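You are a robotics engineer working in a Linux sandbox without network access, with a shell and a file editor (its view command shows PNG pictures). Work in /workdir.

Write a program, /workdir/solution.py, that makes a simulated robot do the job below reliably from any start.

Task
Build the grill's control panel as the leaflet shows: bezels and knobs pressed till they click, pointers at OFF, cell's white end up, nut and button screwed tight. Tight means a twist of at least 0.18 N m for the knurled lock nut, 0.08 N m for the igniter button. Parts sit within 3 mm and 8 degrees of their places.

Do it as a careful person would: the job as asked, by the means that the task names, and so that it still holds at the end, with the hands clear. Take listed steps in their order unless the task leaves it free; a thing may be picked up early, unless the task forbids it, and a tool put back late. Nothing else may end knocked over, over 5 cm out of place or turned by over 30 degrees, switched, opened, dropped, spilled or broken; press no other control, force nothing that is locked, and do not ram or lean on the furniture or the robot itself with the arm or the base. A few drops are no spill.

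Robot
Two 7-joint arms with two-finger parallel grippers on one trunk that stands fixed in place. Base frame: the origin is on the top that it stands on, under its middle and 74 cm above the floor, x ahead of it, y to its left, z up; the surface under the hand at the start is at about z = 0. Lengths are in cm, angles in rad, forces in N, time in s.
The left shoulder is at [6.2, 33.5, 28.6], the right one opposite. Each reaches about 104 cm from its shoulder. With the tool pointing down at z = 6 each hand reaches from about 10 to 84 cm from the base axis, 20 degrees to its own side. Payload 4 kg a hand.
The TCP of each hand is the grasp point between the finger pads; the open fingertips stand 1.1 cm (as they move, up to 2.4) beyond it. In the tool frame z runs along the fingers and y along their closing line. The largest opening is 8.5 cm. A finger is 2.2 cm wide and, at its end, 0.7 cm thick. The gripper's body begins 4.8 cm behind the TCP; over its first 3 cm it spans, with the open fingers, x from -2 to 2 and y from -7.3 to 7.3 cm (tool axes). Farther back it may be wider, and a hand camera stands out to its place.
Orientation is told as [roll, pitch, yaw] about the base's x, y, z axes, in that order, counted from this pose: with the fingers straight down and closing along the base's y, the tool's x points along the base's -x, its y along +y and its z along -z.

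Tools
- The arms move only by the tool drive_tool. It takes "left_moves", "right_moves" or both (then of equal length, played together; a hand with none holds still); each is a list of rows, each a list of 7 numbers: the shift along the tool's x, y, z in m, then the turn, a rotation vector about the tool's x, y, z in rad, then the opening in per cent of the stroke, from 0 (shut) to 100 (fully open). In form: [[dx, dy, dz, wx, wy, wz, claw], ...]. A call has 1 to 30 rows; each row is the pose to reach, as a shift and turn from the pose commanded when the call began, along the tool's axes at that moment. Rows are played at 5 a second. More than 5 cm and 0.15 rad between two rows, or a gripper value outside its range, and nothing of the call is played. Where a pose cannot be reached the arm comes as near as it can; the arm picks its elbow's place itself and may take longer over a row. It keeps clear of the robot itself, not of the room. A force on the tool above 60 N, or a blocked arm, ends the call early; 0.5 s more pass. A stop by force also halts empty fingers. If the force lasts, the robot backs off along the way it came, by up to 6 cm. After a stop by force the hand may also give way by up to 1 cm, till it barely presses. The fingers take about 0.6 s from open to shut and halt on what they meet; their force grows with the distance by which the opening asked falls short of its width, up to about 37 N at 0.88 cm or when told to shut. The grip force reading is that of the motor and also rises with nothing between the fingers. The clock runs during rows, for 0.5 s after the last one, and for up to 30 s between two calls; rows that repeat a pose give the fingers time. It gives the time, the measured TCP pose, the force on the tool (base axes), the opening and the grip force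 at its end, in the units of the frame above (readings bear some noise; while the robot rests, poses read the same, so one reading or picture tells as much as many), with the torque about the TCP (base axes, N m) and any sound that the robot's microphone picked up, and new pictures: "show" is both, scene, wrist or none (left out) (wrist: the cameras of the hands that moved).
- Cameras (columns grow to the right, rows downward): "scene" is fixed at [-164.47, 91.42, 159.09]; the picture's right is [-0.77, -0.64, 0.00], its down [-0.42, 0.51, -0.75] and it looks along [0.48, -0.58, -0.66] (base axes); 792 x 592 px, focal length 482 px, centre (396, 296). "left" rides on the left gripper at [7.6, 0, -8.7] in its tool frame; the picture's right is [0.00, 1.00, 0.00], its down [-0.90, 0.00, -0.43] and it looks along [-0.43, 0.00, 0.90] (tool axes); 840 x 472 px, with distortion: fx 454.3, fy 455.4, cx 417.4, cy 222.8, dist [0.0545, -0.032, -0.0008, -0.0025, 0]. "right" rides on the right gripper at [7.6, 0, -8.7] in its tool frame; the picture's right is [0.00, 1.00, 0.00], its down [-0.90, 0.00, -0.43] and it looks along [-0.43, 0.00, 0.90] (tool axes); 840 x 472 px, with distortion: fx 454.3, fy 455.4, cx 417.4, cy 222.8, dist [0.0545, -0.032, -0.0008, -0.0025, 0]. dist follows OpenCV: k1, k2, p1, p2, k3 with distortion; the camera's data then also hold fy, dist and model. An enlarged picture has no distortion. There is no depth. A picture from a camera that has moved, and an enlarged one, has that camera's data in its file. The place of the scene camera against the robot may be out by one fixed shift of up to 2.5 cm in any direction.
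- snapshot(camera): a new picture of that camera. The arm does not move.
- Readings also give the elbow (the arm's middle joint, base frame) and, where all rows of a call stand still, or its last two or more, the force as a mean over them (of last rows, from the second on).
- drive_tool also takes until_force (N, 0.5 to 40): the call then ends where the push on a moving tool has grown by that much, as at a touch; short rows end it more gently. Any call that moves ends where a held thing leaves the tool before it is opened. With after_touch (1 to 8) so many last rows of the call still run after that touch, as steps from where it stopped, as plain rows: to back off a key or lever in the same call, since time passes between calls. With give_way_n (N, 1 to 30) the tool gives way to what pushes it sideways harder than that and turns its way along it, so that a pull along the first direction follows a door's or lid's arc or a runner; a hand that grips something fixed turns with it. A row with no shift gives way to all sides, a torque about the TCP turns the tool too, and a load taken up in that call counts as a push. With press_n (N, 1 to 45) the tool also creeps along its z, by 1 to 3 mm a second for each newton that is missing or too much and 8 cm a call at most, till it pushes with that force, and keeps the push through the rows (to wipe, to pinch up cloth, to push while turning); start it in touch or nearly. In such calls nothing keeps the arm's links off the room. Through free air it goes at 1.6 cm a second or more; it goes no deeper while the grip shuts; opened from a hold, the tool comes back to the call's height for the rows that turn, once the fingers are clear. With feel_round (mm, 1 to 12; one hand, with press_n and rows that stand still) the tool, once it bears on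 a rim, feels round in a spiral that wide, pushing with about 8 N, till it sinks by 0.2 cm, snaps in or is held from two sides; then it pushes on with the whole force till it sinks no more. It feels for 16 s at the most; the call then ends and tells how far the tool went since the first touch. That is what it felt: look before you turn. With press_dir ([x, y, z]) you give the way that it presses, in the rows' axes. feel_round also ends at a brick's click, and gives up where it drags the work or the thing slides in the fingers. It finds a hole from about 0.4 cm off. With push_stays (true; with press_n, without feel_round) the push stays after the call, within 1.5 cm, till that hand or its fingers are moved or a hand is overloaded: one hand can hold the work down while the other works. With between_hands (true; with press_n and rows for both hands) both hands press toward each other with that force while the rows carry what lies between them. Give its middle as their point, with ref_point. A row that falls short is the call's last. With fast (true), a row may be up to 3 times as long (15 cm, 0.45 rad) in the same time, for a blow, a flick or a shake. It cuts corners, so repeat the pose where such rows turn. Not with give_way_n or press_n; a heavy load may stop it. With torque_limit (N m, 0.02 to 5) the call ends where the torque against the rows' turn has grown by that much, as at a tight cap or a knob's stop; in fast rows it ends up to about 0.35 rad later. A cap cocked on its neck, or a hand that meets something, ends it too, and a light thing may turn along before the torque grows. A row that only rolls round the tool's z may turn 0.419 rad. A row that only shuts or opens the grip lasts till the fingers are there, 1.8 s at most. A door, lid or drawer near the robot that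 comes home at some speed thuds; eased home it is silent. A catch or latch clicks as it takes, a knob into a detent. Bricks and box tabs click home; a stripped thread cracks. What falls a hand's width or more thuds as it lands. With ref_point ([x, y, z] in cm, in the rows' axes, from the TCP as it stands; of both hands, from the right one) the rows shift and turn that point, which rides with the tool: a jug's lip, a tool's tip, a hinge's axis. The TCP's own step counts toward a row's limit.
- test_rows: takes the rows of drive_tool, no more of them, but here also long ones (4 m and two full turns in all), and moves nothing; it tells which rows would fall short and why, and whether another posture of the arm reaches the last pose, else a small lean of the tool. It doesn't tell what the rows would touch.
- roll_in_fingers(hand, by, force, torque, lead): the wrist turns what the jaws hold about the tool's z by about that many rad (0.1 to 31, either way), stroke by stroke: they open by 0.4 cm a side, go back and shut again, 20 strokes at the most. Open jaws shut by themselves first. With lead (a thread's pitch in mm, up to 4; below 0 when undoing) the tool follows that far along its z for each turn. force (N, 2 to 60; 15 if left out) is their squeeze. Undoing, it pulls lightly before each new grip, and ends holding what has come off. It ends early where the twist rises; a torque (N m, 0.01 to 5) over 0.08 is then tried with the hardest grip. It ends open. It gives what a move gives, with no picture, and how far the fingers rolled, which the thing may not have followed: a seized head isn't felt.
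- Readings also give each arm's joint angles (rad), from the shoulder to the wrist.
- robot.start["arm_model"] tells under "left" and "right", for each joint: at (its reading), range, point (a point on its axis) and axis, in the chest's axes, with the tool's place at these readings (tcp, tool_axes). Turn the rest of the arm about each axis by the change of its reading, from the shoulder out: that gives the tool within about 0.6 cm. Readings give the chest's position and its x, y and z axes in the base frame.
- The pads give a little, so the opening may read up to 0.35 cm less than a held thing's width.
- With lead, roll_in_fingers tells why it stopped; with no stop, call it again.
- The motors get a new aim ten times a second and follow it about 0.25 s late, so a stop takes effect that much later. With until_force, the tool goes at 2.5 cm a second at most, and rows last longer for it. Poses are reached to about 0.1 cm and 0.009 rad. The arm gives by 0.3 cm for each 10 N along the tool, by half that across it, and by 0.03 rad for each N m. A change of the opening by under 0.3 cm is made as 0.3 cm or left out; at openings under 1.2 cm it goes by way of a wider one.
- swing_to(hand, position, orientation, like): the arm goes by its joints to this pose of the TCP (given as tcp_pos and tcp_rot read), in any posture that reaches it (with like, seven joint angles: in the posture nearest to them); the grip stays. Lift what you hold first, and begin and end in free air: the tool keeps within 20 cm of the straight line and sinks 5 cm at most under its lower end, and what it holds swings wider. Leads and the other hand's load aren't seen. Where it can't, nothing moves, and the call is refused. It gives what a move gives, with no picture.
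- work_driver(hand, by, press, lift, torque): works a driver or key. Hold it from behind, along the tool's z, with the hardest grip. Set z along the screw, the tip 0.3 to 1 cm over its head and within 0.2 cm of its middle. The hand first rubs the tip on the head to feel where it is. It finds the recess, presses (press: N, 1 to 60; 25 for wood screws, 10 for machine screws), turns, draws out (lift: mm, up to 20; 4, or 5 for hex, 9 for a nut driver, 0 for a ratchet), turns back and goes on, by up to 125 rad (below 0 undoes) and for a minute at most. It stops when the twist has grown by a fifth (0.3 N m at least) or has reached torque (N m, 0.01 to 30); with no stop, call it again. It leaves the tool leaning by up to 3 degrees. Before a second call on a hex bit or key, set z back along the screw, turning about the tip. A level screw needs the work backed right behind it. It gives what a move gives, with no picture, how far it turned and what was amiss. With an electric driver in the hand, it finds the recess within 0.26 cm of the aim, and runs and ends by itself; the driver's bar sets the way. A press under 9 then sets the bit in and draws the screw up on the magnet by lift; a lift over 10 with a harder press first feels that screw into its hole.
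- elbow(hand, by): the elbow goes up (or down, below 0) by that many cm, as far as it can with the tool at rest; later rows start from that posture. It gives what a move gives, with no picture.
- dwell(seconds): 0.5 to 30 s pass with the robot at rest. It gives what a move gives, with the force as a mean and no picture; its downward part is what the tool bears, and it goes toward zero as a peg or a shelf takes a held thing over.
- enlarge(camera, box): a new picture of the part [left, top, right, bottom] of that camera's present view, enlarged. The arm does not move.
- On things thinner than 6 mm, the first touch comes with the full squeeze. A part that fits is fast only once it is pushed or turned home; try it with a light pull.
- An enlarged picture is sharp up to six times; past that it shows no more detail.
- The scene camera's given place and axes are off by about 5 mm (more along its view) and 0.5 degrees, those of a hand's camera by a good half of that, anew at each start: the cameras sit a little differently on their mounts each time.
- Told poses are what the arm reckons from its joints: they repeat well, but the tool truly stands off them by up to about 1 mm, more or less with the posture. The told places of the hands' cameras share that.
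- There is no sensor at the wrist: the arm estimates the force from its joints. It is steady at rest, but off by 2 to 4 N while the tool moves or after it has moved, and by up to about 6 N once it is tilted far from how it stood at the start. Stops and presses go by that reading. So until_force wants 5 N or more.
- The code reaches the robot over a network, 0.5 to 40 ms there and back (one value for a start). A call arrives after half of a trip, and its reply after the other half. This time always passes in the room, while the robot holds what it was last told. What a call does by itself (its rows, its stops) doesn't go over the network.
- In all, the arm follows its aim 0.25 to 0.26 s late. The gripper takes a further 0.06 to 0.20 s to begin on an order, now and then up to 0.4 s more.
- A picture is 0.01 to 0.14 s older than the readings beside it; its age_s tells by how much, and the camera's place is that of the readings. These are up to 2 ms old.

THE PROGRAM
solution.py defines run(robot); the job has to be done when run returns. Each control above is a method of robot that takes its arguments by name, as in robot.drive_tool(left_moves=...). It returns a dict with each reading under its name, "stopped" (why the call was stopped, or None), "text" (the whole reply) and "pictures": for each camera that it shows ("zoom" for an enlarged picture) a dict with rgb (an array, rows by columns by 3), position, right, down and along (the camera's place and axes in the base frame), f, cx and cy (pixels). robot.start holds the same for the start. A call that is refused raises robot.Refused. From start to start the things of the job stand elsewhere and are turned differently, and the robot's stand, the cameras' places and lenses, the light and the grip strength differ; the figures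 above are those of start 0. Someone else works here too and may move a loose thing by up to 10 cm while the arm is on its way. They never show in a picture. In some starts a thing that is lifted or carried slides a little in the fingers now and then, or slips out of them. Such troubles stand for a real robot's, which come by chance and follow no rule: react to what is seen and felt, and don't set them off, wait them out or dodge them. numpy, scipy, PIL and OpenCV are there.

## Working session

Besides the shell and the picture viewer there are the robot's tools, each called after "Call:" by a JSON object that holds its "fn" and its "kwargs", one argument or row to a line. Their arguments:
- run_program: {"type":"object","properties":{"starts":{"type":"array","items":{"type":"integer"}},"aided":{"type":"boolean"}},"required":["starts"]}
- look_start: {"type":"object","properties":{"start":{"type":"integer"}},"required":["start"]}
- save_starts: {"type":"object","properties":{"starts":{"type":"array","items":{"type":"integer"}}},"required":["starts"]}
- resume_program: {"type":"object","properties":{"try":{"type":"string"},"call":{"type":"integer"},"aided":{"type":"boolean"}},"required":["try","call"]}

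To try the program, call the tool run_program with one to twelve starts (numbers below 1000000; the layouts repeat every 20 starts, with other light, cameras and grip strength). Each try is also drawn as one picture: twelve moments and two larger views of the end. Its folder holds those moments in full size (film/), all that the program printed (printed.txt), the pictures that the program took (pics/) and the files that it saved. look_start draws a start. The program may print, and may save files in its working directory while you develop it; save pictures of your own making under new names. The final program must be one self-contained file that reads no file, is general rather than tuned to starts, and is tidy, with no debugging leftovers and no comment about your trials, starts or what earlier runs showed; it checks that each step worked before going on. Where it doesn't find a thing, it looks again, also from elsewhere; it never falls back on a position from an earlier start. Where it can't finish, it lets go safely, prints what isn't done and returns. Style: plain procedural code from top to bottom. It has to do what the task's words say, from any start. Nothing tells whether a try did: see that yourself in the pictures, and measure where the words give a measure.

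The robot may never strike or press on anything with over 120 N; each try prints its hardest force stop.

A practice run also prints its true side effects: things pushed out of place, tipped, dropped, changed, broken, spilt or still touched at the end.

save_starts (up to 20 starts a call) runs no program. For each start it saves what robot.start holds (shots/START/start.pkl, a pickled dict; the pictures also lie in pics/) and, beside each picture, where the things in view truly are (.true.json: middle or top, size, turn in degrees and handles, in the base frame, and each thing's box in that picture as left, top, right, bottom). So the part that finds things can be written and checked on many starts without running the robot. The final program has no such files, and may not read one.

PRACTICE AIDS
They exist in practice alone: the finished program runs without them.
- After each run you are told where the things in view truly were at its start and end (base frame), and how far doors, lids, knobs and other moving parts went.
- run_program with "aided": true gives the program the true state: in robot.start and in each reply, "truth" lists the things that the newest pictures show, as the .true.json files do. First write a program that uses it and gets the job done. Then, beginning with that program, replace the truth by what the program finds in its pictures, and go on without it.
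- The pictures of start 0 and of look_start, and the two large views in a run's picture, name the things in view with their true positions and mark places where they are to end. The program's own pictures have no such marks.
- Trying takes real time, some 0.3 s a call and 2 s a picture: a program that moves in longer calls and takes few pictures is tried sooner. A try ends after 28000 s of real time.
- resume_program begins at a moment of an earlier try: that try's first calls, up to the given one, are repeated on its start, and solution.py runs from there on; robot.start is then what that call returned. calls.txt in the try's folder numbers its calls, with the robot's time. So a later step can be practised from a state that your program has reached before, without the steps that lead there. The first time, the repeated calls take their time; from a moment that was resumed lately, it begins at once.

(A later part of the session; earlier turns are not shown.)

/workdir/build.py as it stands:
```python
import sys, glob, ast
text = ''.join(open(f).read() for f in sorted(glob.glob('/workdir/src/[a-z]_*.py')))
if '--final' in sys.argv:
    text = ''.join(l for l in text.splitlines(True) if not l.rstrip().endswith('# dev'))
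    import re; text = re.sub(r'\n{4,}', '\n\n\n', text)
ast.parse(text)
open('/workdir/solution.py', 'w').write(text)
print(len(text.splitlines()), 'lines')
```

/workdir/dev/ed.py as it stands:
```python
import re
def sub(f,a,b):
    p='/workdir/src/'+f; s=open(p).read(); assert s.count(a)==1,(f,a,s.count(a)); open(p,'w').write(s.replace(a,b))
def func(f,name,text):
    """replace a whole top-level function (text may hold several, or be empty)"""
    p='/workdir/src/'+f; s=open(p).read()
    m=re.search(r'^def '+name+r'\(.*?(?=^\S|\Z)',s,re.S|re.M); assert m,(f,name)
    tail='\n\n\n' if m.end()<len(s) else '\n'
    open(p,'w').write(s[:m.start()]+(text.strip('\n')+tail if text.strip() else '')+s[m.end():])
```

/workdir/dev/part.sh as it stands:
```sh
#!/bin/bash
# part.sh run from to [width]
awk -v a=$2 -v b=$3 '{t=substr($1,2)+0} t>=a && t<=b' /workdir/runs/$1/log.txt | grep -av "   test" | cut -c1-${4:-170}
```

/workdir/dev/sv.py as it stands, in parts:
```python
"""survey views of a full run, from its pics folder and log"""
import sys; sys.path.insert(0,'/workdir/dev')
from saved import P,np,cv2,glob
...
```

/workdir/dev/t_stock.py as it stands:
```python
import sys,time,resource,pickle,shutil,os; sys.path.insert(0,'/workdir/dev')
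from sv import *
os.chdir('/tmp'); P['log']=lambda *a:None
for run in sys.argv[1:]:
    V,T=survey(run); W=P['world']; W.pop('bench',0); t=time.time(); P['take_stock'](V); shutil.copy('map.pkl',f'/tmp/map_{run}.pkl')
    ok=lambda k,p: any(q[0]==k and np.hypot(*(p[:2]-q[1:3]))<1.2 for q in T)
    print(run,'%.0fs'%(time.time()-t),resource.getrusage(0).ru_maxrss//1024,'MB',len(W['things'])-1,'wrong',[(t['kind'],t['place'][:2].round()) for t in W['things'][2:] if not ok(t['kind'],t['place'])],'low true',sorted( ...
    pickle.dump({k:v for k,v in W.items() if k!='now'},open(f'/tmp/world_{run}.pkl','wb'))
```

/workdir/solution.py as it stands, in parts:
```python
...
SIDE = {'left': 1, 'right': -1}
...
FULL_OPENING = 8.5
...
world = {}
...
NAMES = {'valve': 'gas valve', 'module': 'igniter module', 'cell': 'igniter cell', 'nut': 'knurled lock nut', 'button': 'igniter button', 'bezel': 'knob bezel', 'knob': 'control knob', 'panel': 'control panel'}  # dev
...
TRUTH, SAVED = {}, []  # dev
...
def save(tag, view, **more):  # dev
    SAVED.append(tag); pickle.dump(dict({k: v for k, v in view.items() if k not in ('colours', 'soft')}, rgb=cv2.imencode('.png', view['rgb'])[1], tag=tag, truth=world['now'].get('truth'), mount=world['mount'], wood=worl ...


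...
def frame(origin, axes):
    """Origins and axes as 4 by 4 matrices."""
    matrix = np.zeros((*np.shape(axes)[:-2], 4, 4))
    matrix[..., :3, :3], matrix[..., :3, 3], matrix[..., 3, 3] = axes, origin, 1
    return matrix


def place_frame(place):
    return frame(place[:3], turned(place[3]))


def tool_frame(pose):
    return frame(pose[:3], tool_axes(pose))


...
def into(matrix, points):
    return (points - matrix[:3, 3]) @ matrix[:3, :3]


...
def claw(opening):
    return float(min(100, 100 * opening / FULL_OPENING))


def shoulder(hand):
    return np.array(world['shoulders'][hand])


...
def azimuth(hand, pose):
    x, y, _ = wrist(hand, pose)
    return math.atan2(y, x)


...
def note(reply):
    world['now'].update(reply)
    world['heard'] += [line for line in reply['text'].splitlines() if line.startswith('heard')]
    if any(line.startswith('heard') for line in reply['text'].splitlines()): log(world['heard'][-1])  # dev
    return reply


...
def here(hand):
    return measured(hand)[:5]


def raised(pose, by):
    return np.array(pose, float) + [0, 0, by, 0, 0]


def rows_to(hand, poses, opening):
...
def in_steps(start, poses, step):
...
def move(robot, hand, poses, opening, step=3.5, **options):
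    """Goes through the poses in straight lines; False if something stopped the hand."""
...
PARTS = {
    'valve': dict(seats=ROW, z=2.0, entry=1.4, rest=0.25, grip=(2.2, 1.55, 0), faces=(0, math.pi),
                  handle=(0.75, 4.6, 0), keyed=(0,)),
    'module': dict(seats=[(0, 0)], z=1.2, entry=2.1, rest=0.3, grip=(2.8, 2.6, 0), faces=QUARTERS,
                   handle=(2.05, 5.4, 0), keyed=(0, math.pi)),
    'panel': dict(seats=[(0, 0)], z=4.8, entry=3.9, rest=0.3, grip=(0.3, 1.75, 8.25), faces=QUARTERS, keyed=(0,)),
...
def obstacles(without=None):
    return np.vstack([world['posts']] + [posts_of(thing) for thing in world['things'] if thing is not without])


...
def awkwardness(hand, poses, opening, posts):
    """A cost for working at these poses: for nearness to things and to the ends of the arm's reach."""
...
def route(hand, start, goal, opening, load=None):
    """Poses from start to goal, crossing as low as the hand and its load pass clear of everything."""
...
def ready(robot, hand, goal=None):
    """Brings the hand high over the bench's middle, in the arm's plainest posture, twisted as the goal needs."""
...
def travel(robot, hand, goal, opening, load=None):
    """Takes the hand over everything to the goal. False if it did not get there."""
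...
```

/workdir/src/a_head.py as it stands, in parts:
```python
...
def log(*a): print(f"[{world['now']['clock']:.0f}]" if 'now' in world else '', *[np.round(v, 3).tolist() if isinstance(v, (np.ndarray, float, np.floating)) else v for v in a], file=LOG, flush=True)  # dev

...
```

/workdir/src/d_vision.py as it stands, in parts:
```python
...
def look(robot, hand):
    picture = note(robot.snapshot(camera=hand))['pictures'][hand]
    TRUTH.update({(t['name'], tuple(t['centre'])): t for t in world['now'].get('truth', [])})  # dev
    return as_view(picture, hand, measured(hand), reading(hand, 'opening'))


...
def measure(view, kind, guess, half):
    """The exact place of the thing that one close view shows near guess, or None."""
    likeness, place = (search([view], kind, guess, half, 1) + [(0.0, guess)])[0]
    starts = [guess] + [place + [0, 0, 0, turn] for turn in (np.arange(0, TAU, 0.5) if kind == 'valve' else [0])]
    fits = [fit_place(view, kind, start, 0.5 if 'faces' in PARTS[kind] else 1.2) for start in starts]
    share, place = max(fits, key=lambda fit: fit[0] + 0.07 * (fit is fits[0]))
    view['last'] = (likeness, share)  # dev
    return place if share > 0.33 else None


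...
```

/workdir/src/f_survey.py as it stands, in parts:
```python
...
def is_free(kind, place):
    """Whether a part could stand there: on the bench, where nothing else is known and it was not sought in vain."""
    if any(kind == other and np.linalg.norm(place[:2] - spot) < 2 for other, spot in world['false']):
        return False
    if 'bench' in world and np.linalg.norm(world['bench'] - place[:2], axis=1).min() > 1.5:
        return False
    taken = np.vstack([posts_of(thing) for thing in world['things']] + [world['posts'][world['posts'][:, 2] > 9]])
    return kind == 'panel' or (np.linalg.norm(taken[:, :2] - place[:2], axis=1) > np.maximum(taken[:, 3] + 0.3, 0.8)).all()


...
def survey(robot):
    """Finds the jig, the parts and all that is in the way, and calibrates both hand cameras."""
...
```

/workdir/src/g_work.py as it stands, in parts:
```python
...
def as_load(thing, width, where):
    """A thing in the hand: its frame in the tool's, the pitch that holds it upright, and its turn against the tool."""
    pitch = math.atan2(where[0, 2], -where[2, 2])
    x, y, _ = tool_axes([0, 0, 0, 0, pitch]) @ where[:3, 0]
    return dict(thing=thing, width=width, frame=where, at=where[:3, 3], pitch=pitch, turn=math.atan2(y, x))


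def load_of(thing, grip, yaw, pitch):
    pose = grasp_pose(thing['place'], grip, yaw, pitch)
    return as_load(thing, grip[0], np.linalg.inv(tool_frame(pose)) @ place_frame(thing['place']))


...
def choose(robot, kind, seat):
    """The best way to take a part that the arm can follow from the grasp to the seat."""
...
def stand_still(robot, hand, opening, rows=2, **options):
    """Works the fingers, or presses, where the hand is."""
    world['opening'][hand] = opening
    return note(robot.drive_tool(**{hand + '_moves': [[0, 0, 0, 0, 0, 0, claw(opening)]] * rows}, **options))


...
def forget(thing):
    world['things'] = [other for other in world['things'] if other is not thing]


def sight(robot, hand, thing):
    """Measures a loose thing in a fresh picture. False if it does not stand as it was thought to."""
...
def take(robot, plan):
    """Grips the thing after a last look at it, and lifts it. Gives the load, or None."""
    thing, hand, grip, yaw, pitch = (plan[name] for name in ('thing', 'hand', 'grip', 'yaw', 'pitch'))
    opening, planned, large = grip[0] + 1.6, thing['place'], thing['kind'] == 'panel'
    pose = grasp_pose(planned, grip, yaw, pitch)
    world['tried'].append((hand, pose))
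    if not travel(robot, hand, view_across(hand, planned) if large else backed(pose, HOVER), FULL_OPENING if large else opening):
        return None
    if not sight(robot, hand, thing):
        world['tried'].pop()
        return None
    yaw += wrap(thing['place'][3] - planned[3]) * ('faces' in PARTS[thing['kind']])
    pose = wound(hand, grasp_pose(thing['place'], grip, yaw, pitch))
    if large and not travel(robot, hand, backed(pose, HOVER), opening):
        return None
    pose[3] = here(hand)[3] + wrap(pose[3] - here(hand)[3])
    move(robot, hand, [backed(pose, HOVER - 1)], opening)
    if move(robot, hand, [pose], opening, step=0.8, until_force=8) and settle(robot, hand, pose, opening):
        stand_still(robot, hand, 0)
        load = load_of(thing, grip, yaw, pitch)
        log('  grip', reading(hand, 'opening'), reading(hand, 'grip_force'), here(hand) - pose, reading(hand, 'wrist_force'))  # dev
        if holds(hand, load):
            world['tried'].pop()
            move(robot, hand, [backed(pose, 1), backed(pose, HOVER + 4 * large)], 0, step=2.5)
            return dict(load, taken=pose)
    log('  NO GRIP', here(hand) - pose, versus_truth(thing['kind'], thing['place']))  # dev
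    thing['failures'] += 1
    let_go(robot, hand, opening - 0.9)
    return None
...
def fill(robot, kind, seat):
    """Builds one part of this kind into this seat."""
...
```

Call:
{"fn": "run_program", "kwargs": {
  "starts": [34,37,45,49,47,50,51]
}}

```text
start 34: the program ran to its end; ended at 1476 s after 835 calls; force stops 0; side effects: none; picture: runs/022_start34/film.png
truly, at the start (base frame, cm): control panel middle [35.9, -13.9, 1.7], turned -88.0 degrees; gas valve middle [49.1, 9.0, 3.2], turned 168.0 degrees; igniter module middle [45.7, 16.4, 3.7], turned -156.0 degrees; knob bezel middle [-2.8, -51.7, 0.7], turned -84.0 degrees; control knob middle [5.0, -63.8, 1.6], turned -52.0 degrees; knob bezel middle [23.2, -47.3, 0.7], turned -99.0 degrees; control knob middle [14.4, -47.9, 1.6], turned -116.0 degrees; knob bezel middle [32.2, -43.9, 0.7], turned -109.0 degrees; control knob middle [29.3, -55.6, 1.6], turned -6.0 degrees; knob bezel middle [41.9, -51.2, 0.7], turned -124.0 degrees; control knob middle [50.9, -54.0, 1.6], turned -32.0 degrees; leaflet middle [54.6, -19.6, 13.3], turned -90.0 degrees
truly, at the end (base frame, cm): control panel middle [20.0, -16.0, 6.5], turned -90.0 degrees; knob bezel middle [20.0, -24.5, 6.6], turned 66.0 degrees; control knob middle [20.0, 2.4, 8.4], turned -90.0 degrees; knob bezel middle [20.0, -34.5, 6.6], turned -54.0 degrees; control knob middle [20.0, -34.5, 8.4], turned -90.0 degrees; control knob middle [20.0, -7.5, 8.4], turned -90.0 degrees; control knob middle [20.0, -24.5, 8.4], turned -88.0 degrees; knurled lock nut middle [17.1, -16.0, 6.8], turned 56.0 degrees; igniter button middle [17.1, -16.0, 8.9], turned 21.0 degrees; kebab skewer middle [20.1, 41.6, 9.1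], turned -90.0 degrees; kebab skewer middle [20.1, 37.1, 9.1], turned -90.0 degrees; spit rod middle [33.0, 50.4, 2.4], turned 0.0 degrees

start 37: the program ran to its end; ended at 1433 s after 850 calls; force stops 0; side effects: none; picture: runs/022_start37/film.png
truly, at the start (base frame, cm): control panel middle [39.0, 2.8, 1.7], turned -92.0 degrees; gas valve middle [44.2, 53.2, 3.2], turned 117.0 degrees; gas valve middle [24.3, 44.6, 3.2], turned 62.0 degrees; gas valve middle [31.4, 36.4, 3.2], turned -71.0 degrees; igniter module middle [58.6, 33.0, 3.7], turned -33.0 degrees; igniter cell middle [35.4, 47.0, 2.5], turned -169.0 degrees; knob bezel middle [3.6, -12.7, 0.7], turned 83.0 degrees; control knob middle [1.7, -23.2, 1.6], turned -28.0 degrees; knob bezel middle [19.5, -26.7, 0.7], turned -69.0 degrees; control knob middle [15.1, -35.4, 1.6], turned -126.0 degrees; knob bezel middle [37.1, -28.9, 0.7], turned -110.0 degrees; control knob middle [31.9, -38.9, 1.6], turned -56.0 degrees; knob bezel middle [53.4, -23.8, 0.7], turned -77.0 degrees; control knob middle [46.0, -30.5, 1.6], turned 4.0 degrees; knurled lock nut middle [50.6, 35.2, 0.5], turned -137.0 degrees; igniter button middle [40.6, 32.9, 1.3], turned -93.0 degrees
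truly, at the end (base frame, cm): control panel middle [25.0, 4.0, 6.5], turned -90.0 degrees; gas valve middle [26.2, 12.5, 5.2], turned -90.0 degrees; gas valve middle [26.2, -14.4, 5.2], turned -90.0 degrees; gas valve middle [26.2, -4.5, 5.2], turned -90.0 degrees; gas valve middle [26.2, 22.5, 5.2], turned -90.0 degrees; knob bezel middle [25.0, -4.5, 6.6], turned 143.0 degrees; control knob middle [25.0, -14.4, 8.4], turned -88.0 degrees; knob bezel middle [25.0, 12.5, 6.6], turned -70.0 degrees; control knob middle [25.0, -4.5, 8.4], turned -89.0 degrees; knob bezel middle [25.0, -14.5, 6.6], turned -51.0 degrees; knob bezel middle [25.1, 22.5, 6.6], turned -32.0 degrees; control knob middle [25.0, 22.5, 8.4], turned -90.0 degrees; knurled lock nut middle [22.1, 4.0, 6.8], turned 153.0 degrees; igniter button middle [22.1, 4.0, 8.9], turned -154.0 degrees; kebab skewer middle [20.1, 61.4, 9.1], turned -90.0 degrees; kebab skewer middle [20.1, 66.1, 9.1], turned -90.0 degrees

start 45: the program ran to its end; ended at 998 s after 578 calls; force stops 0; side effects: none; picture: runs/022_start45/film.png
truly, at the start (base frame, cm): control panel middle [45.4, 5.0, 1.7], turned -88.0 degrees; gas valve middle [11.3, 45.7, 3.2], turned 14.0 degrees; gas valve middle [29.7, 36.3, 3.2], turned -156.0 degrees; gas valve middle [17.7, 39.3, 3.2], turned 167.0 degrees; igniter module middle [15.1, 14.6, 3.7], turned 169.0 degrees; igniter cell middle [26.6, 41.9, 2.5], turned 66.0 degrees; knob bezel middle [5.7, -16.6, 0.7], turned -118.0 degrees; control knob middle [35.3, -35.9, 1.6], turned -28.0 degrees; knob bezel middle [42.8, -26.5, 0.7], turned 165.0 degrees; control knob middle [36.7, -43.8, 1.6], turned 54.0 degrees; knob bezel middle [59.4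, -27.3, 0.7], turned -89.0 degrees; control knob middle [55.2, -45.3, 1.6], turned 86.0 degrees; knurled lock nut middle [58.8, 33.0, 0.5], turned 49.0 degrees; igniter button middle [57.2, 51.5, 1.3], turned -27.0 degrees; kebab skewer middle [30.1, 57.1, 9.1], turned -90.0 degrees; kebab skewer middle [25.1, 57.1, 9.1], turned -90.0 degrees
truly, at the end (base frame, cm): control panel middle [45.4, 5.0, 1.7], turned -88.0 degrees; gas valve middle [31.2, -4.5, 5.2], turned -90.0 degrees; gas valve middle [31.2, 12.5, 5.2], turned -90.0 degrees; gas valve middle [16.1, 53.6, 1.1], turned -126.0 degrees; gas valve middle [31.2, 22.5, 5.2], turned -90.0 degrees; igniter module middle [15.1, 14.6, 3.7], turned 169.0 degrees; igniter cell middle [26.6, 41.9, 2.5], turned 66.0 degrees; knob bezel middle [5.7, -16.6, 0.7], turned -118.0 degrees; control knob middle [22.2, -38.5, 1.6], turned 61.0 degrees; knob bezel middle [23.0, -26.7, 0.7], turned -113.0 degrees; control knob middle [35.3, -35.9, 1.6], turned -28.0 degrees; knob bezel middle [42.8, -26.5, 0.7], turned 165.0 degrees; control knob middle [36.7, -43.8, 1.6], turned 54.0 degrees; knob bezel middle [59.4, -27.3, 0.7], turned -89.0 degrees; control knob middle [55.2, -45.3, 1.6], turned 86.0 degrees; knurled lock nut middle [58.8, 33.0, 0.5], turned 49.0 degrees
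Stopped: no valve could be found and built in
Not done: valve, module, panel, nut, cell, button, bezel, bezel, bezel, bezel, knob, knob, knob, knob

start 49: the program ran to its end; ended at 1720 s after 983 calls; force stops 0; side effects: none; picture: runs/022_start49/film.png
truly, at the start (base frame, cm): control panel middle [45.8, -18.1, 1.7], turned -90.0 degrees; gas valve middle [42.6, 27.1, 3.2], turned -54.0 degrees; gas valve middle [31.6, 25.6, 3.2], turned -125.0 degrees; igniter module middle [8.6, -0.2, 3.7], turned 103.0 degrees; igniter cell middle [51.1, 23.2, 2.5], turned -2.0 degrees; knob bezel middle [22.5, -47.7, 0.7], turned 123.0 degrees; control knob middle [5.9, -45.0, 1.6], turned 94.0 degrees; knob bezel middle [32.2, -46.9, 0.7], turned -98.0 degrees; control knob middle [22.1, -55.5, 1.6], turned 88.0 degrees; knob bezel middle [40.9, -50.4, 0.7], turned -78.0 degrees; control knob middle [33.2, -60.3, 1.6], turned 156.0 degrees; knob bezel middle [50.2, -50.3, 0.7], turned 62.0 degrees; control knob middle [42.5, -59.6, 1.6], turned 162.0 degrees; knurled lock nut middle [57.9, 11.6, 0.5], turned 167.0 degrees; igniter button middle [64.3, 18.4, 1.3], turned 108.0 degrees; leaflet middle [64.0, -19.8, 13.3], turned -90.0 degrees
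truly, at the end (base frame, cm): control panel middle [30.1, -16.0, 6.5], turned -90.0 degrees; igniter module middle [27.1, -16.0, 4.9], turned 88.0 degrees; knob bezel middle [30.1, -24.5, 6.6], turned -147.0 degrees; control knob middle [30.0, -34.4, 8.4], turned -89.0 degrees; knob bezel middle [30.1, -34.5, 6.6], turned -3.0 degrees; control knob middle [30.0, -24.4, 8.4], turned -89.0 degrees; knurled lock nut middle [27.1, -16.0, 6.8], turned 112.0 degrees; igniter button middle [27.1, -16.0, 8.9], turned 51.0 degrees; kebab skewer middle [25.1, 46.1, 9.1], turned -90.0 degrees; kebab skewer middle [30.1, 45.9, 9.1], turned -90.0 degrees; kebab skewer middle [25.1, 41.4, 9.1], turned -90.0 degrees; kebab skewer middle [30.1, 41.6, 9.1], turned -90.0 degrees; kebab skewer middle [25.1, 37.1, 9.1], turned -90.0 degrees; kebab skewer middle [30.1, 37.1, 9.1], turned -90.0 degrees; spit handle middle [36.5, 54.0, 2.3], turned -90.0 degrees

start 47: the program ran to its end; ended at 1355 s after 757 calls; force stops 0; side effects: none; picture: runs/022_start47/film.png
truly, at the start (base frame, cm): control panel middle [45.3, -6.4, 1.7], turned -91.0 degrees; gas valve middle [43.4, 28.4, 3.2], turned -147.0 degrees; gas valve middle [68.8, 26.8, 3.2], turned -111.0 degrees; igniter module middle [63.1, 18.8, 3.7], turned 147.0 degrees; igniter cell middle [38.4, 29.4, 2.5], turned 57.0 degrees; knob bezel middle [21.7, -43.1, 0.7], turned 58.0 degrees; control knob middle [23.7, -52.8, 1.6], turned 155.0 degrees; knob bezel middle [34.2, -37.1, 0.7], turned -103.0 degrees; control knob middle [34.9, -47.4, 1.6], turned -121.0 degrees; knob bezel middle [42.6, -35.6, 0.7], turned 102.0 degrees; control knob middle [42.6, -44.5, 1.6], turned 22.0 degrees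; knob bezel middle [59.5, -34.6, 0.7], turned 97.0 degrees; control knob middle [59.1, -42.6, 1.6], turned -156.0 degrees; knurled lock nut middle [47.3, 40.4, 0.5], turned -117.0 degrees; igniter button middle [63.2, 32.4, 1.3], turned -113.0 degrees; kebab skewer middle [30.1, 47.1, 9.1], turned -90.0 degrees
truly, at the end (base frame, cm): control panel middle [30.0, -6.0, 6.5], turned -90.0 degrees; gas valve middle [31.2, 12.6, 5.2], turned -89.0 degrees; gas valve middle [31.2, -14.5, 5.2], turned -90.0 degrees; gas valve middle [31.2, 2.5, 5.2], turned -90.0 degrees; knob bezel middle [30.0, -24.5, 6.6], turned 113.0 degrees; control knob middle [30.0, 12.5, 8.4], turned -88.0 degrees; control knob middle [30.0, -24.4, 8.4], turned -90.0 degrees; knob bezel middle [30.0, -14.5, 6.6], turned 173.0 degrees; control knob middle [30.0, -14.5, 8.4], turned -89.0 degrees; knurled lock nut middle [27.1, -6.0, 6.8], turned 175.0 degrees; igniter button middle [27.1, -6.0, 8.9], turned -170.0 degrees; kebab skewer middle [25.1, 56.1, 9.1], turned -90.0 degrees; kebab skewer middle [30.1, 51.6, 9.1], turned -90.0 degrees; kebab skewer middle [30.1, 47.1, 9.1], turned -90.0 degrees; rub tin middle [7.5, -75.5, 0.8], turned -6.0 degrees; smoking chips carton middle [21.5, -76.0, 0.8], turned 5.0 degrees

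start 50: the program ran to its end; ended at 1138 s after 645 calls; force stops 0; side effects: none; picture: runs/022_start50/film.png
truly, at the start (base frame, cm): control panel middle [44.6, 12.0, 1.7], turned -93.0 degrees; gas valve middle [35.5, 57.3, 3.2], turned 75.0 degrees; gas valve middle [17.7, 44.1, 3.2], turned 116.0 degrees; gas valve middle [7.0, 22.9, 3.2], turned 35.0 degrees; gas valve middle [23.5, 53.2, 3.2], turned 68.0 degrees; igniter module middle [43.4, 61.7, 3.7], turned 175.0 degrees; igniter cell middle [55.0, 52.0, 2.5], turned 140.0 degrees; knob bezel middle [12.6, -4.9, 0.7], turned -119.0 degrees; control knob middle [11.4, -17.5, 1.6], turned 110.0 degrees; knob bezel middle [33.8, -19.4, 0.7], turned -89.0 degrees; control knob middle [21.7, -30.2, 1.6], turned -94.0 degrees; knob bezel middle [42.6, -19.9, 0.7], turned -90.0 degrees; control knob middle [34.6, -34.4, 1.6], turned 149.0 degrees; knob bezel middle [60.0, -16.6, 0.7], turned -89.0 degrees; control knob middle [52.1, -34.2, 1.6], turned -60.0 degrees; knurled lock nut middle [45.0, 42.1, 0.5], turned 89.0 degrees
truly, at the end (base frame, cm): control panel middle [30.0, 14.0, 6.5], turned -90.0 degrees; knob bezel middle [30.1, 22.5, 6.6], turned -45.0 degrees; control knob middle [30.0, 32.5, 8.4], turned -90.0 degrees; knob bezel middle [30.1, 32.5, 6.6], turned 16.0 degrees; control knob middle [30.0, -4.5, 8.4], turned -91.0 degrees; knob bezel middle [30.0, 5.5, 6.6], turned -30.0 degrees; control knob middle [30.0, 22.5, 8.4], turned -90.0 degrees; knob bezel middle [30.0, -4.5, 6.6], turned -44.0 degrees; control knob middle [30.0, 5.5, 8.4], turned -91.0 degrees; kebab skewer middle [25.1, 67.1, 9.1], turned -90.0 degrees; kebab skewer middle [25.1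, 71.4, 9.1], turned -90.0 degrees; kebab skewer middle [30.1, 67.1, 9.1], turned -90.0 degrees; kebab skewer middle [25.1, 76.1, 9.1], turned -90.0 degrees; kebab skewer middle [30.1, 71.6, 9.1], turned -90.0 degrees; kebab skewer middle [30.1, 75.9, 9.1], turned -90.0 degrees; rub tin middle [7.5, -55.5, 0.8], turned -6.0 degrees

start 51: the program ran to its end; ended at 1206 s after 681 calls; force stops 0; side effects: none; picture: runs/022_start51/film.png
truly, at the start (base frame, cm): control panel middle [45.2, 9.0, 1.7], turned -90.0 degrees; gas valve middle [44.1, 39.3, 3.2], turned -135.0 degrees; gas valve middle [36.1, 40.7, 3.2], turned -170.0 degrees; gas valve middle [58.2, 40.1, 3.2], turned -43.0 degrees; gas valve middle [28.2, 45.8, 3.2], turned -114.0 degrees; igniter module middle [19.2, 20.1, 3.7], turned -117.0 degrees; igniter cell middle [36.3, 62.8, 2.5], turned 61.0 degrees; knob bezel middle [18.1, -15.9, 0.7], turned -92.0 degrees; control knob middle [18.4, -36.8, 1.6], turned -176.0 degrees; knob bezel middle [24.0, -24.5, 0.7], turned -107.0 degrees; control knob middle [32.1, -35.6, 1.6], turned -118.0 degrees; knob bezel middle [42.5, -26.2, 0.7], turned -63.0 degrees; control knob middle [44.2, -35.1, 1.6], turned 127.0 degrees; knob bezel middle [52.2, -24.1, 0.7], turned 41.0 degrees; control knob middle [63.6, -20.8, 1.6], turned 170.0 degrees; knurled lock nut middle [54.6, 32.9, 0.5], turned -79.0 degrees
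truly, at the end (base frame, cm): control panel middle [30.0, 9.0, 6.5], turned -90.0 degrees; gas valve middle [31.2, -9.5, 5.2], turned -90.0 degrees; igniter module middle [27.1, 9.0, 4.9], turned -91.0 degrees; knob bezel middle [30.0, -9.5, 6.6], turned -137.0 degrees; knob bezel middle [30.0, 0.5, 6.6], turned 115.0 degrees; control knob middle [30.0, 0.5, 8.4], turned -90.0 degrees; knurled lock nut middle [27.1, 9.0, 6.8], turned -148.0 degrees; igniter button middle [27.1, 9.0, 8.9], turned -56.0 degrees; kebab skewer middle [25.1, 62.1, 9.1], turned -90.0 degrees; kebab skewer middle [25.1, 66.4, 9.1], turned -90.0 degrees; kebab skewer middle [25.1, 71.1, 9.1], turned -90.0 degrees; kebab skewer middle [29.9, 62.1, 9.1], turned -90.0 degrees; kebab skewer middle [30.1, 66.6, 9.1], turned -90.0 degrees; kebab skewer middle [30.1, 70.9, 9.1], turned -90.0 degrees; rub tin middle [7.5, -60.5, 0.8], turned -6.0 degrees; smoking chips carton middle [21.5, -61.0, 0.8], turned 5.0 degrees
```

```bash
cd /workdir
cat > dev/odd.sh <<'E'
#!/bin/bash
# unusual lines of a run's logs
for d in /workdir/runs/$1_start*; do echo "== ${d##*/} $(grep -c choose $d/log.txt) picks, $(grep -c relay $d/log.txt) relays, $(tail -1 $d/log.txt)"; grep -E "STOP|NOT|SLID|NO |DROP|refused|posture|thud|crack|sight \w+ None|Error|pressed" $d/log.txt | grep -v "row 1 (.* hand): the held thing left" | cut -c1-${2:-150} | head -${3:-14}; done
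E
chmod +x dev/odd.sh; dev/odd.sh 022
```

```text
== 022_start34 25 picks, 8 relays, [1476] END 0 left
[762]   pressed {} [-0.024, -0.002, 0.558, 0.0, 0.004] [-1.3, 2.4, 7.4] 
[973]    posture right [-5.68, -52.7, 11.48, 0.265, -0.295] [-1.527, 0.511, 1.077, 2.295, -0.627, 1.007, 0.187]
[1381]    posture right [15.73, -50.47, 12.23, 2.011, -0.297] [-0.497, 0.361, 0.745, 2.307, -0.267, 0.883, 0.318]
== 022_start37 25 picks, 6 relays, [1433] END 0 left
[886]   NO GRIP [-0.051, 0.041, -0.029, -0.002, -0.007] 
[1032]   sight bezel None [0.0, 0.121] False
== 022_start45 6 picks, 3 relays, [998] END 14 left
[314]    posture left [10.11, 49.21, 12.16, 4.977, -0.499] [-0.873, 0.529, 0.934, 2.297, -0.457, 1.101, 0.344]
[326]    posture left [8.79, 61.79, 13.22, 4.971, -0.499] [-1.025, 0.698, 0.869, 1.883, -0.487, 1.358, 0.319]
[350]    posture left [8.98, 60.97, 13.04, 4.969, -0.003] [-0.888, 0.269, 0.705, 2.3, -0.286, 0.658, -0.023]
[396]   STOP left stopped in row 5 (left hand): the held thing left the tool; the commanded pose is now the  [20.44, 42.11, 15.82, 3.733, -0.297] [20.
[396]   DROPPED valve [20.44, 42.11, 15.82, 3.733, -0.297] []
[704]   NO PLAN []
[992]   NO PLAN []
== 022_start47 23 picks, 6 relays, [1355] END 0 left
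[535]   pressed {} [0.071, -0.104, 1.312, 0.001, 0.01] [-2.1, 1.8, 7.6] 
[541]   pressed {'feel_round': 4} [-0.049, 0.146, -0.048, -0.006, -0.011] [0.6, -0.4, 1.4] : it sank and bears again, or is held from two sides; the c
[1078]   NO GRIP [-0.003, -0.098, 0.005, 0.002, 0.002] 
[1091]   sight bezel None [0.0, 0.058] False
== 022_start49 23 picks, 4 relays, [1720] END 0 left
[219]   pressed {} [0.141, -0.009, 0.144, 0.001, 0.002] [3.1, 3.8, 8.1] 
[450]   pressed {} [-0.008, 0.055, 1.379, 0.0, 0.003] [-0.4, -1.9, 8.6] 
[456]   pressed {'feel_round': 4} [0.002, -0.065, 0.029, -0.026, -0.01] [-0.6, 0.1, -0.4] ): it sank and bears again, or is held from two sides; the c
[702]   pressed {} [0.09, -0.103, 0.927, -0.0, 0.002] [0.4, 2.9, 8.8] 
[711]   pressed {'feel_round': 4} [-0.18, 0.007, 0.557, -0.004, -0.009] [2.0, 0.5, -1.2] : it sank and bears again, or is held from two sides; the com
[883]   sight bezel None [0.788, 0.308] False
[969]    posture right [21.46, -50.52, 11.19, 1.3, -0.304] [-0.527, 0.41, 0.757, 2.307, -0.567, 0.894, -0.119]
[981]    posture right [22.86, -66.31, 11.67, 1.042, -0.297] [-0.763, 0.642, 0.775, 1.878, -0.667, 1.152, -0.22]
[1338]   NO PLAN []
[1648]    posture right [5.78, -49.63, 11.59, 1.522, -0.501] [-0.993, 0.524, 0.819, 2.272, -0.309, 1.03, 0.449]
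== 022_start50 19 picks, 2 relays, [1138] END 0 left
[334]   pressed {} [-0.011, 0.064, 1.283, -0.004, 0.005] [-0.1, 1.1, 8.9] 
[336]   pressed {'feel_round': 4} [0.109, 0.074, 0.083, -0.006, -0.005] [1.9, -0.5, -0.9] : it sank and bears again, or is held from two sides; the co
[432]   pressed {} [0.056, -0.032, -0.016, -0.004, -0.001] [-0.5, 3.6, 9.3] 
== 022_start51 19 picks, 1 relays, [1206] END 0 left
[959]   pressed {} [0.041, 0.043, 1.846, -0.0, 0.003] [-1.7, -3.6, 9.7] 
[969]   pressed {'feel_round': 4} [-0.569, -0.147, 0.746, 0.001, -0.002] [0.9, -0.2, 2.6] ): it sank and bears again, or is held from two sides; the c
```

```bash
cd /workdir && dev/part.sh 022_start45 370 440 200; echo; dev/part.sh 022_start51 940 1010 200; echo; dev/part.sh 022_start49 870 1000 190 | head -30;  dev/part.sh 022_start49 1300 1700 190 | head -20
```

```text
[378]   lowered [-0.039, 0.041, -0.07, -0.001, 0.0] [-1.5, -1.0, 3.0]
[380]   seated valve 0.56 [-0.019, 0.076, 0.0, -0.0] 
[380] choose valve (2.9, -18.5) left at [17.865, 40.371, 0.0, 4.417] yaw 3.665 pitch -0.3 w 0.75 cost 14.774 relay end [9.115, 61.431, 7.322, 4.451, -0.3]
[385]   sight valve [17.892, 40.405, -0.0, -1.8] [0.986, 0.622] 
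[394]   grip 0.75 36.6 [0.027, -0.022, 0.028, 0.002, 0.0] [-1.3, -0.8, 0.6]
[396]   STOP left stopped in row 5 (left hand): the held thing left the tool; the commanded pose is now the  [20.44, 42.11, 15.82, 3.733, -0.297] [20.474, 42.131, 15.92, 3.731, -0.3]
[396]   DROPPED valve [20.44, 42.11, 15.82, 3.733, -0.297] []
[399]   truth []

[942]   grip 4.45 38.9 [0.03, -0.055, 0.268, 0.001, 0.0] [2.3, -1.1, 2.8]
[950]   held [0.058, -0.016, 0.002] 0.0 -0.007 [0.564, 0.577]
[957]   lowered [0.041, 0.053, 1.846, -0.0, 0.002] [1.4, -0.9, 1.1]
[959]   pressed {} [0.041, 0.043, 1.846, -0.0, 0.003] [-1.7, -3.6, 9.7] 
[969]   pressed {'feel_round': 4} [-0.569, -0.147, 0.746, 0.001, -0.002] [0.9, -0.2, 2.6] ): it sank and bears again, or is held from two sides; the com
[978]   held [0.009, -0.023, 0.276] 0.012 0.013 [0.589, 0.75]
[984]   put down [-0.03, 0.023, 0.052, -0.0, -0.002]
[987] choose knob (2.9, 18.5) right at [44.27, -35.045, 0.0, 3.788] yaw 9.548 pitch 0 w 4.5 cost 3.117  end [30.12, 27.482, 10.232, 5.756, 0.0]
[988]   sight knob [44.193, -35.076, -0.0, -2.498] [0.949, 0.695] 
[995]   grip 4.51 40.0 [-0.003, 0.006, 0.018, -0.001, 0.002] [0.1, 0.0, 0.4]
[1005]   held [0.001, -0.021, -0.008] -0.0 0.007 [0.718, 0.745]
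[1010]   lowered [-0.091, 0.0, 0.176, -0.002, 0.0] [0.1, -1.4, 0.7]

[870]   on top -0.095
[873] heard: snap
[873]   press top 30 -0.145
[877]   seated bezel 0.431 [0.146, -0.097, -0.0, -0.0] 
[877] choose bezel (2.9, 8.5) right at [40.959, -50.326, 0.0, 0.0] yaw 1.833 pitch 0 w 5.7 cost 0.027  end [29.932, -7.438, 8.419, 3.408, 0.0]
[883]   sight bezel None [0.788, 0.308] False
[917] choose bezel (2.9, 8.5) right at [32.296, -46.856, 0.0, 0.0] yaw 1.833 pitch 0 w 5.7 cost 0.027  end [29.932, -7.438, 8.419, 3.408, 0.0]
[922]   sight bezel [32.286, -46.919, -0.0, -0.0] [0.658, 0.352] 
[931]   grip 5.78 39.4 [-0.016, -0.021, 0.041, 0.0, 0.002] [-0.6, 0.3, 1.1]
[937]   held [-0.093, -0.01, -0.0] -0.0 -0.0 [0.589, 0.517]
[945]   lowered [0.026, -0.007, 0.171, -0.002, 0.005] [0.1, 0.4, 2.1]
[946]   press 14 [0.04, 0.05, -0.03, 0.001, 0.002]
[948]   press 22 [0.06, 0.06, -0.04, 0.001, 0.002]
[956]   on top -0.118
[959] heard: snap
[959]   press top 30 -0.258
[959]   STOP right stopped in row 1 (right hand): the held thing left the tool; the commanded pose is now the [30.08, -7.49, 11.39, 3.41, -0.003] [30.05, -7.43, 12.638, 3.405, 0.0]
[963]   seated bezel 0.401 [0.178, 0.068, -0.0, 0.0] 
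[963] choose bezel (2.9, -8.5) right at [22.418, -47.661, 0.0, 0.0] yaw 1.309 pitch -0.3 w 5.7 cost 5.927 relay end [22.852, -66.256, 2.735, 1.047, -0.3]
[969]    posture right [21.46, -50.52, 11.19, 1.3, -0.304] [-0.527, 0.41, 0.757, 2.307, -0.567, 0.894, -0.119]
[969]   sight bezel [22.452, -47.721, -0.0, 0.0] [1.0, 0.46] 
[977]   grip 5.78 40.7 [-0.035, 0.116, 0.055, 0.003, 0.002] [-1.8, -1.0, 0.7]
[981]    posture right [22.86, -66.31, 11.67, 1.042, -0.297] [-0.763, 0.642, 0.775, 1.878, -0.667, 1.152, -0.22]
[981]   held [0.09, 0.047, -0.0] 0.0 0.001 [0.584, 0.581]
[988]   put down [-0.025, -0.025, 0.038, 0.0, 0.002]
[996] choose bezel (2.9, -8.5) right at [23.0, -66.0, 0.0, -0.266] yaw 0.781 pitch 0 w 5.7 cost 0.027  end [30.009, -24.438, 8.419, 2.622, 0.0]
[1338]   NO PLAN []
[1426] found bezel 1.455 [40.9, -50.373, 0.0, 0.0] 
[1448] choose bezel (2.9, -18.5) right at [40.9, -50.373, 0.0, 0.0] yaw 1.047 pitch 0 w 5.7 cost 0.337  end [30.054, -34.437, 8.419, 2.361, 0.0]
[1453]   sight bezel [40.969, -50.307, -0.0, -0.0] [1.0, 0.383] 
[1461]   grip 5.68 39.9 [-0.039, -0.003, 0.041, 0.002, -0.005] [-0.2, -0.9, -0.6]
[1466]   held [-0.021, 0.003, -0.001] -0.0 -0.0 [0.591, 0.578]
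[1474]   lowered [0.029, 0.011, 0.122, -0.002, 0.0] [0.2, 0.3, 2.7]
[1476]   press 14 [0.02, -0.01, -0.03, 0.002, 0.0]
[1477]   press 22 [0.03, -0.02, -0.04, 0.002, 0.001]
[1486]   on top -0.04
[1488] heard: snap
[1488]   press top 30 -0.2
[1492]   seated bezel 0.4 [0.047, -0.093, -0.0, -0.0] 
[1492] choose knob (2.9, 18.5) right at [33.57, -60.094, 0.0, 4.074] yaw 6.692 pitch 0 w 4.5 cost 0.0  end [29.887, 2.562, 10.232, 2.622, 0.0]
[1498]   sight knob [33.143, -60.27, 0.0, -1.974] [0.948, 0.566] 
[1506]   grip 4.39 40.3 [-0.033, -0.03, -0.092, -0.002, -0.004] [-0.3, -1.1, -0.8]
[1514]   held [-0.151, -0.004, -0.008] -0.0 -0.017 [0.697, 0.693]
[1522]   lowered [0.004, 0.032, 0.106, -0.006, 0.0] [0.2, -0.3, 0.4]
[1524]   press 14 [0.01, 0.0, -0.02, 0.0, 0.0]
[1526]   press 22 [0.01, 0.0, -0.04, 0.0, 0.0]
```

View /workdir/runs/022_start51/film.png

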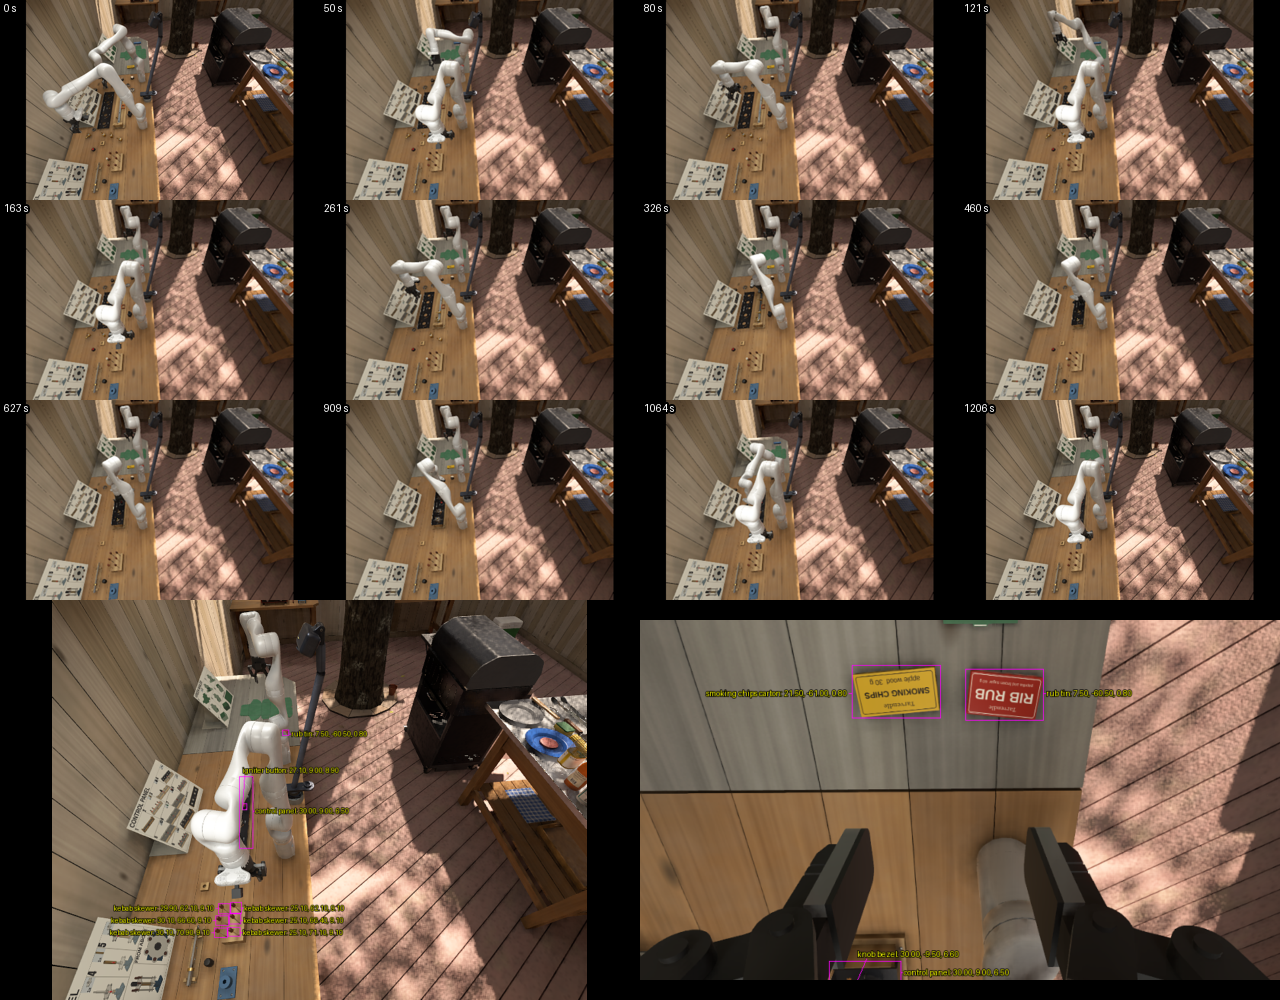

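```bash
cd /workdir && cp solution.py bak/solution_022.py && cat > /tmp/e.py <<'E'
import sys; sys.path.insert(0,'/workdir/dev')
from ed import *
sub('g_work.py',"""        load = load_of(thing, grip, yaw, pitch)
        log('  grip'""","""        gripped = tool_frame(pose) @ frame(into(tool_frame(pose), here(hand)[:3]) * [1, 0, 1], np.eye(3))
        load = as_load(thing, grip[0], np.linalg.inv(gripped) @ place_frame(thing['place']))
        log('  grip'""")
sub('d_vision.py',"return place if share > 0.33 else None","return place if share > (0.24 if likeness > 0.5 else 0.36) else None")
sub('f_survey.py',"if any(kind == other and np.linalg.norm(place[:2] - spot) < 2 for other, spot in world['false']):","if sum(kind == other and np.linalg.norm(place[:2] - spot) < 2 for other, spot in world['false']) > 1:")
sub('g_work.py',"""    if not sight(robot, hand, thing):
        world['tried'].pop()
        return None""","""    if not sight(robot, hand, thing):
        return None""")
E
python3 /tmp/e.py; python3 build.py; cat dev/exp_lay.py | head -60
cat > dev/exp_drop.py <<'E'


# ---- experiment: drop parts on their way and record how they lie
def drop_one(robot, kind, seat, rng):
    plan = choose(robot, kind, seat)
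    if not plan: return
    load = take(robot, plan); hand = plan['hand']
    if not load: return
    before = [t['centre'] for t in TRUTH.values() if t['name'] == NAMES[kind]]
    steps = in_steps(here(hand), route(hand, here(hand), raised(plan['end'], PARTS[kind]['entry'] + 4), 0, load), 3.5)
    k = int(rng.integers(len(steps) + 1)); steps = (steps + [steps[-1]] * 4)[:k + 4]
    if k > 24: move(robot, hand, steps[:k - 10], 0); steps = steps[k - 10:]; k = 10
    rows = rows_to(hand, steps, 0)
    for row in rows[hand + '_moves'][k:]: row[6] = claw(load['width'] + 0.5)
    try: note(robot.drive_tool(**rows))
    except robot.Refused as why: log(why); stand_still(robot, hand, load['width'] + 0.5)
    at = steps[min(k + 1, len(steps) - 1)]; forget(load['thing'])
    move(robot, hand, [raised(here(hand), max(3, 26 - here(hand)[2]))], load['width'] + 0.5); stand_still(robot, hand, FULL_OPENING, rows=10)
    views = [look(robot, hand)]; save('dropped_' + kind, views[0], kind=kind, things=[dict(t) for t in world['things']])
    def new(): return [t for t in world['now'].get('truth', []) if t['name'] == NAMES[kind] and all(math.dist(t['centre'], c) > 0.3 for c in before)]
    found = new()
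    if not found:
        ready(robot, hand); note(robot.snapshot(camera='scene')); found = new()
    if not found: look(robot, hand); found = new()
    log('RESULT', kind, 'from', at, 'jig', world['jig'][hand][:2], [(t['centre'], t['yaw'], t['tilt']) for t in found])
    if found and found[0]['centre'][2] > 0:
        c = found[0]['centre']; TRUTH[(NAMES[kind], tuple(c))] = found[0]
        hand = min(SIDE, key=lambda h: abs(np.linalg.norm(c[:2] - shoulder(h)[:2]) - 45) + 8 * (h != hand))
        for z, tw in ((30, 2.0), (c[2] + 11, 2.0), (c[2] + 11, 3.6)):
            pose = np.array([c[0], c[1], max(z, 12), azimuth(hand, [*c, 0, 0]) + tw, 0])
            if awkwardness(hand, [pose], FULL_OPENING, obstacles()) < 20 and travel(robot, hand, pose, FULL_OPENING):
                save('fallen_' + kind, look(robot, hand), kind=kind, centre=c, things=[dict(t) for t in world['things']])
        world['posts'] = np.vstack([world['posts'], [c[0], c[1], c[2] + 2, 3]])


def run(robot):
    start = int(os.getcwd().split('start')[1]); rng = np.random.default_rng(start)
    world.update(now={}, heard=[], wood={}, jig={}, working=None, things=[], posts=np.zeros((0, 4)), false=[], tried=[],
                 mount={hand: np.zeros(6) for hand in SIDE}, opening={hand: FULL_OPENING for hand in SIDE})
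    note(robot.start)
    world['shoulders'] = {hand: np.array(robot.start['arm_model'][hand]['point'][0]) * [1, 1, 0] + robot.start['chest position'] for hand in SIDE}
    survey(robot)
    pickle.dump({k: v for k, v in world.items() if k not in ('now', 'dbg')}, open('world.pkl', 'wb'))
    for kind, part in PARTS.items():
        for seat in part['seats']:
            try:
                if kind == 'panel' or (start % 2 and kind in ('valve', 'module')): fill(robot, kind, seat)
                else: drop_one(robot, kind, seat, rng)
            except Exception: import traceback; log(traceback.format_exc())
    log('END')
E
cat dev/exp_drop.py >> solution.py
```

```text
1451 lines


def run(robot):
    world.update(now={}, heard=[], wood={}, jig={}, working=None, things=[], posts=np.zeros((0, 4)), false=[], lost={}, tried=[],
                 mount={hand: np.zeros(6) for hand in SIDE}, opening={hand: FULL_OPENING for hand in SIDE})
    note(robot.start)
    world['shoulders'] = {hand: np.array(robot.start['arm_model'][hand]['point'][0]) * [1, 1, 0] + robot.start['chest position'] for hand in SIDE}
    survey(robot)
    pickle.dump({k: v for k, v in world.items() if k != 'now'}, open('world.pkl', 'wb'))
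    for kind, end, drop, face in [('valve', 0.95, 0, 0), ('valve', 0.95, 0, 1), ('module', 0.95, 0, 0), ('cell', 0.95, 0, 0), ('button', 0.95, 0, 0), ('knob', 0.95, 0, 0), ('knob', 1.45, 3, 0), ('bezel', 1.4, 0, 0)]:
      try:
        part = PARTS[kind]; grip = part.get('handle', part['grip']); options = []
        for thing in loose(kind):
            if thing.get('laid'): continue
            for hand in SIDE:
                for yaw in (thing['place'][3] + face * TAU / 4 + np.array([0, math.pi]) if 'faces' in part else YAWS):
                    pose = grasp_pose(thing['place'], grip, yaw, -0.62)
                    options.append((awkwardness(hand, [pose, backed(pose, HOVER)], grip[0] + 1.6, obstacles(thing)), dict(thing=thing, hand=hand, grip=grip, yaw=yaw, pitch=-0.62)))
        for cost, plan in sorted(options, key=lambda o: o[0])[:6]:
            load = take(robot, plan) if cost < math.inf else None
            if load: break
        else:
            log('no grasp', kind); continue
        hand, thing = plan['hand'], plan['thing']
        fake = dict(load, pitch=end, at=np.array([0, 0, 1.2]) + tool_axes([0, 0, 0, 0, end]).T @ [0, 0, -2.5])
        for cost, pose in spare_poses(hand, fake, hand)[:30]:
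            if in_reach(robot, hand, route(hand, here(hand), raised(pose, 9), 0, fake) + [wound(hand, raised(pose, -1))], 0): break
        travel(robot, hand, raised(pose, 9), 0, fake); pose = wound(hand, pose)
        move(robot, hand, [raised(pose, 2)], 0, step=1.5, until_force=10)
        if not drop: move(robot, hand, [raised(pose, -2.2)], 0, step=0.25, until_force=6)
        log('laid', kind, here(hand), reading(hand, 'wrist_force'))
        spot = pose[:3] + tool_axes(pose) @ fake['at']
        stand_still(robot, hand, grip[0] + 2); move(robot, hand, [backed(here(hand), 3), raised(backed(here(hand), 3), 12)], grip[0] + 2)
        thing['place'], thing['laid'] = np.array([*spot[:2], 0, 0]), True
        world['posts'] = np.vstack([world['posts'], [*spot[:2], 4, 3]])
        for k, yaw in enumerate((2.0, 3.6)):
            if travel(robot, hand, np.array([*spot[:2], (22, 12)[k], yaw + azimuth(hand, pose), 0]), FULL_OPENING):
                view = look(robot, hand); save('laid_' + kind, view, kind=kind, guess=thing['place'])
        t = min([t for t in world['now']['truth'] if t['name'] == NAMES[kind]], key=lambda t: np.linalg.norm(t['centre'][:2] - spot[:2])); log('truth', t['centre'], t['yaw'], t['tilt'])
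        u, v = project(view, np.array(t['centre'], float)); z = robot.enlarge(camera=hand, box=[int(max(0, u - 100)), int(max(0, v - 70)), int(min(839, u + 100)), int(min(471, v + 70))])['pictures']['zoom']
        cv2.imwrite(f'z{len(SAVED):03d}_{kind}.png', z['rgb'][..., ::-1])
      except Exception: import traceback; log(traceback.format_exc())
    for hand in SIDE:
        use(robot, hand); rise(robot, hand)
        for view in look_from(robot, hand, stations(hand) + stations(hand, world['far'])[::-1]): save('after', view)
        ready(robot, hand)
```

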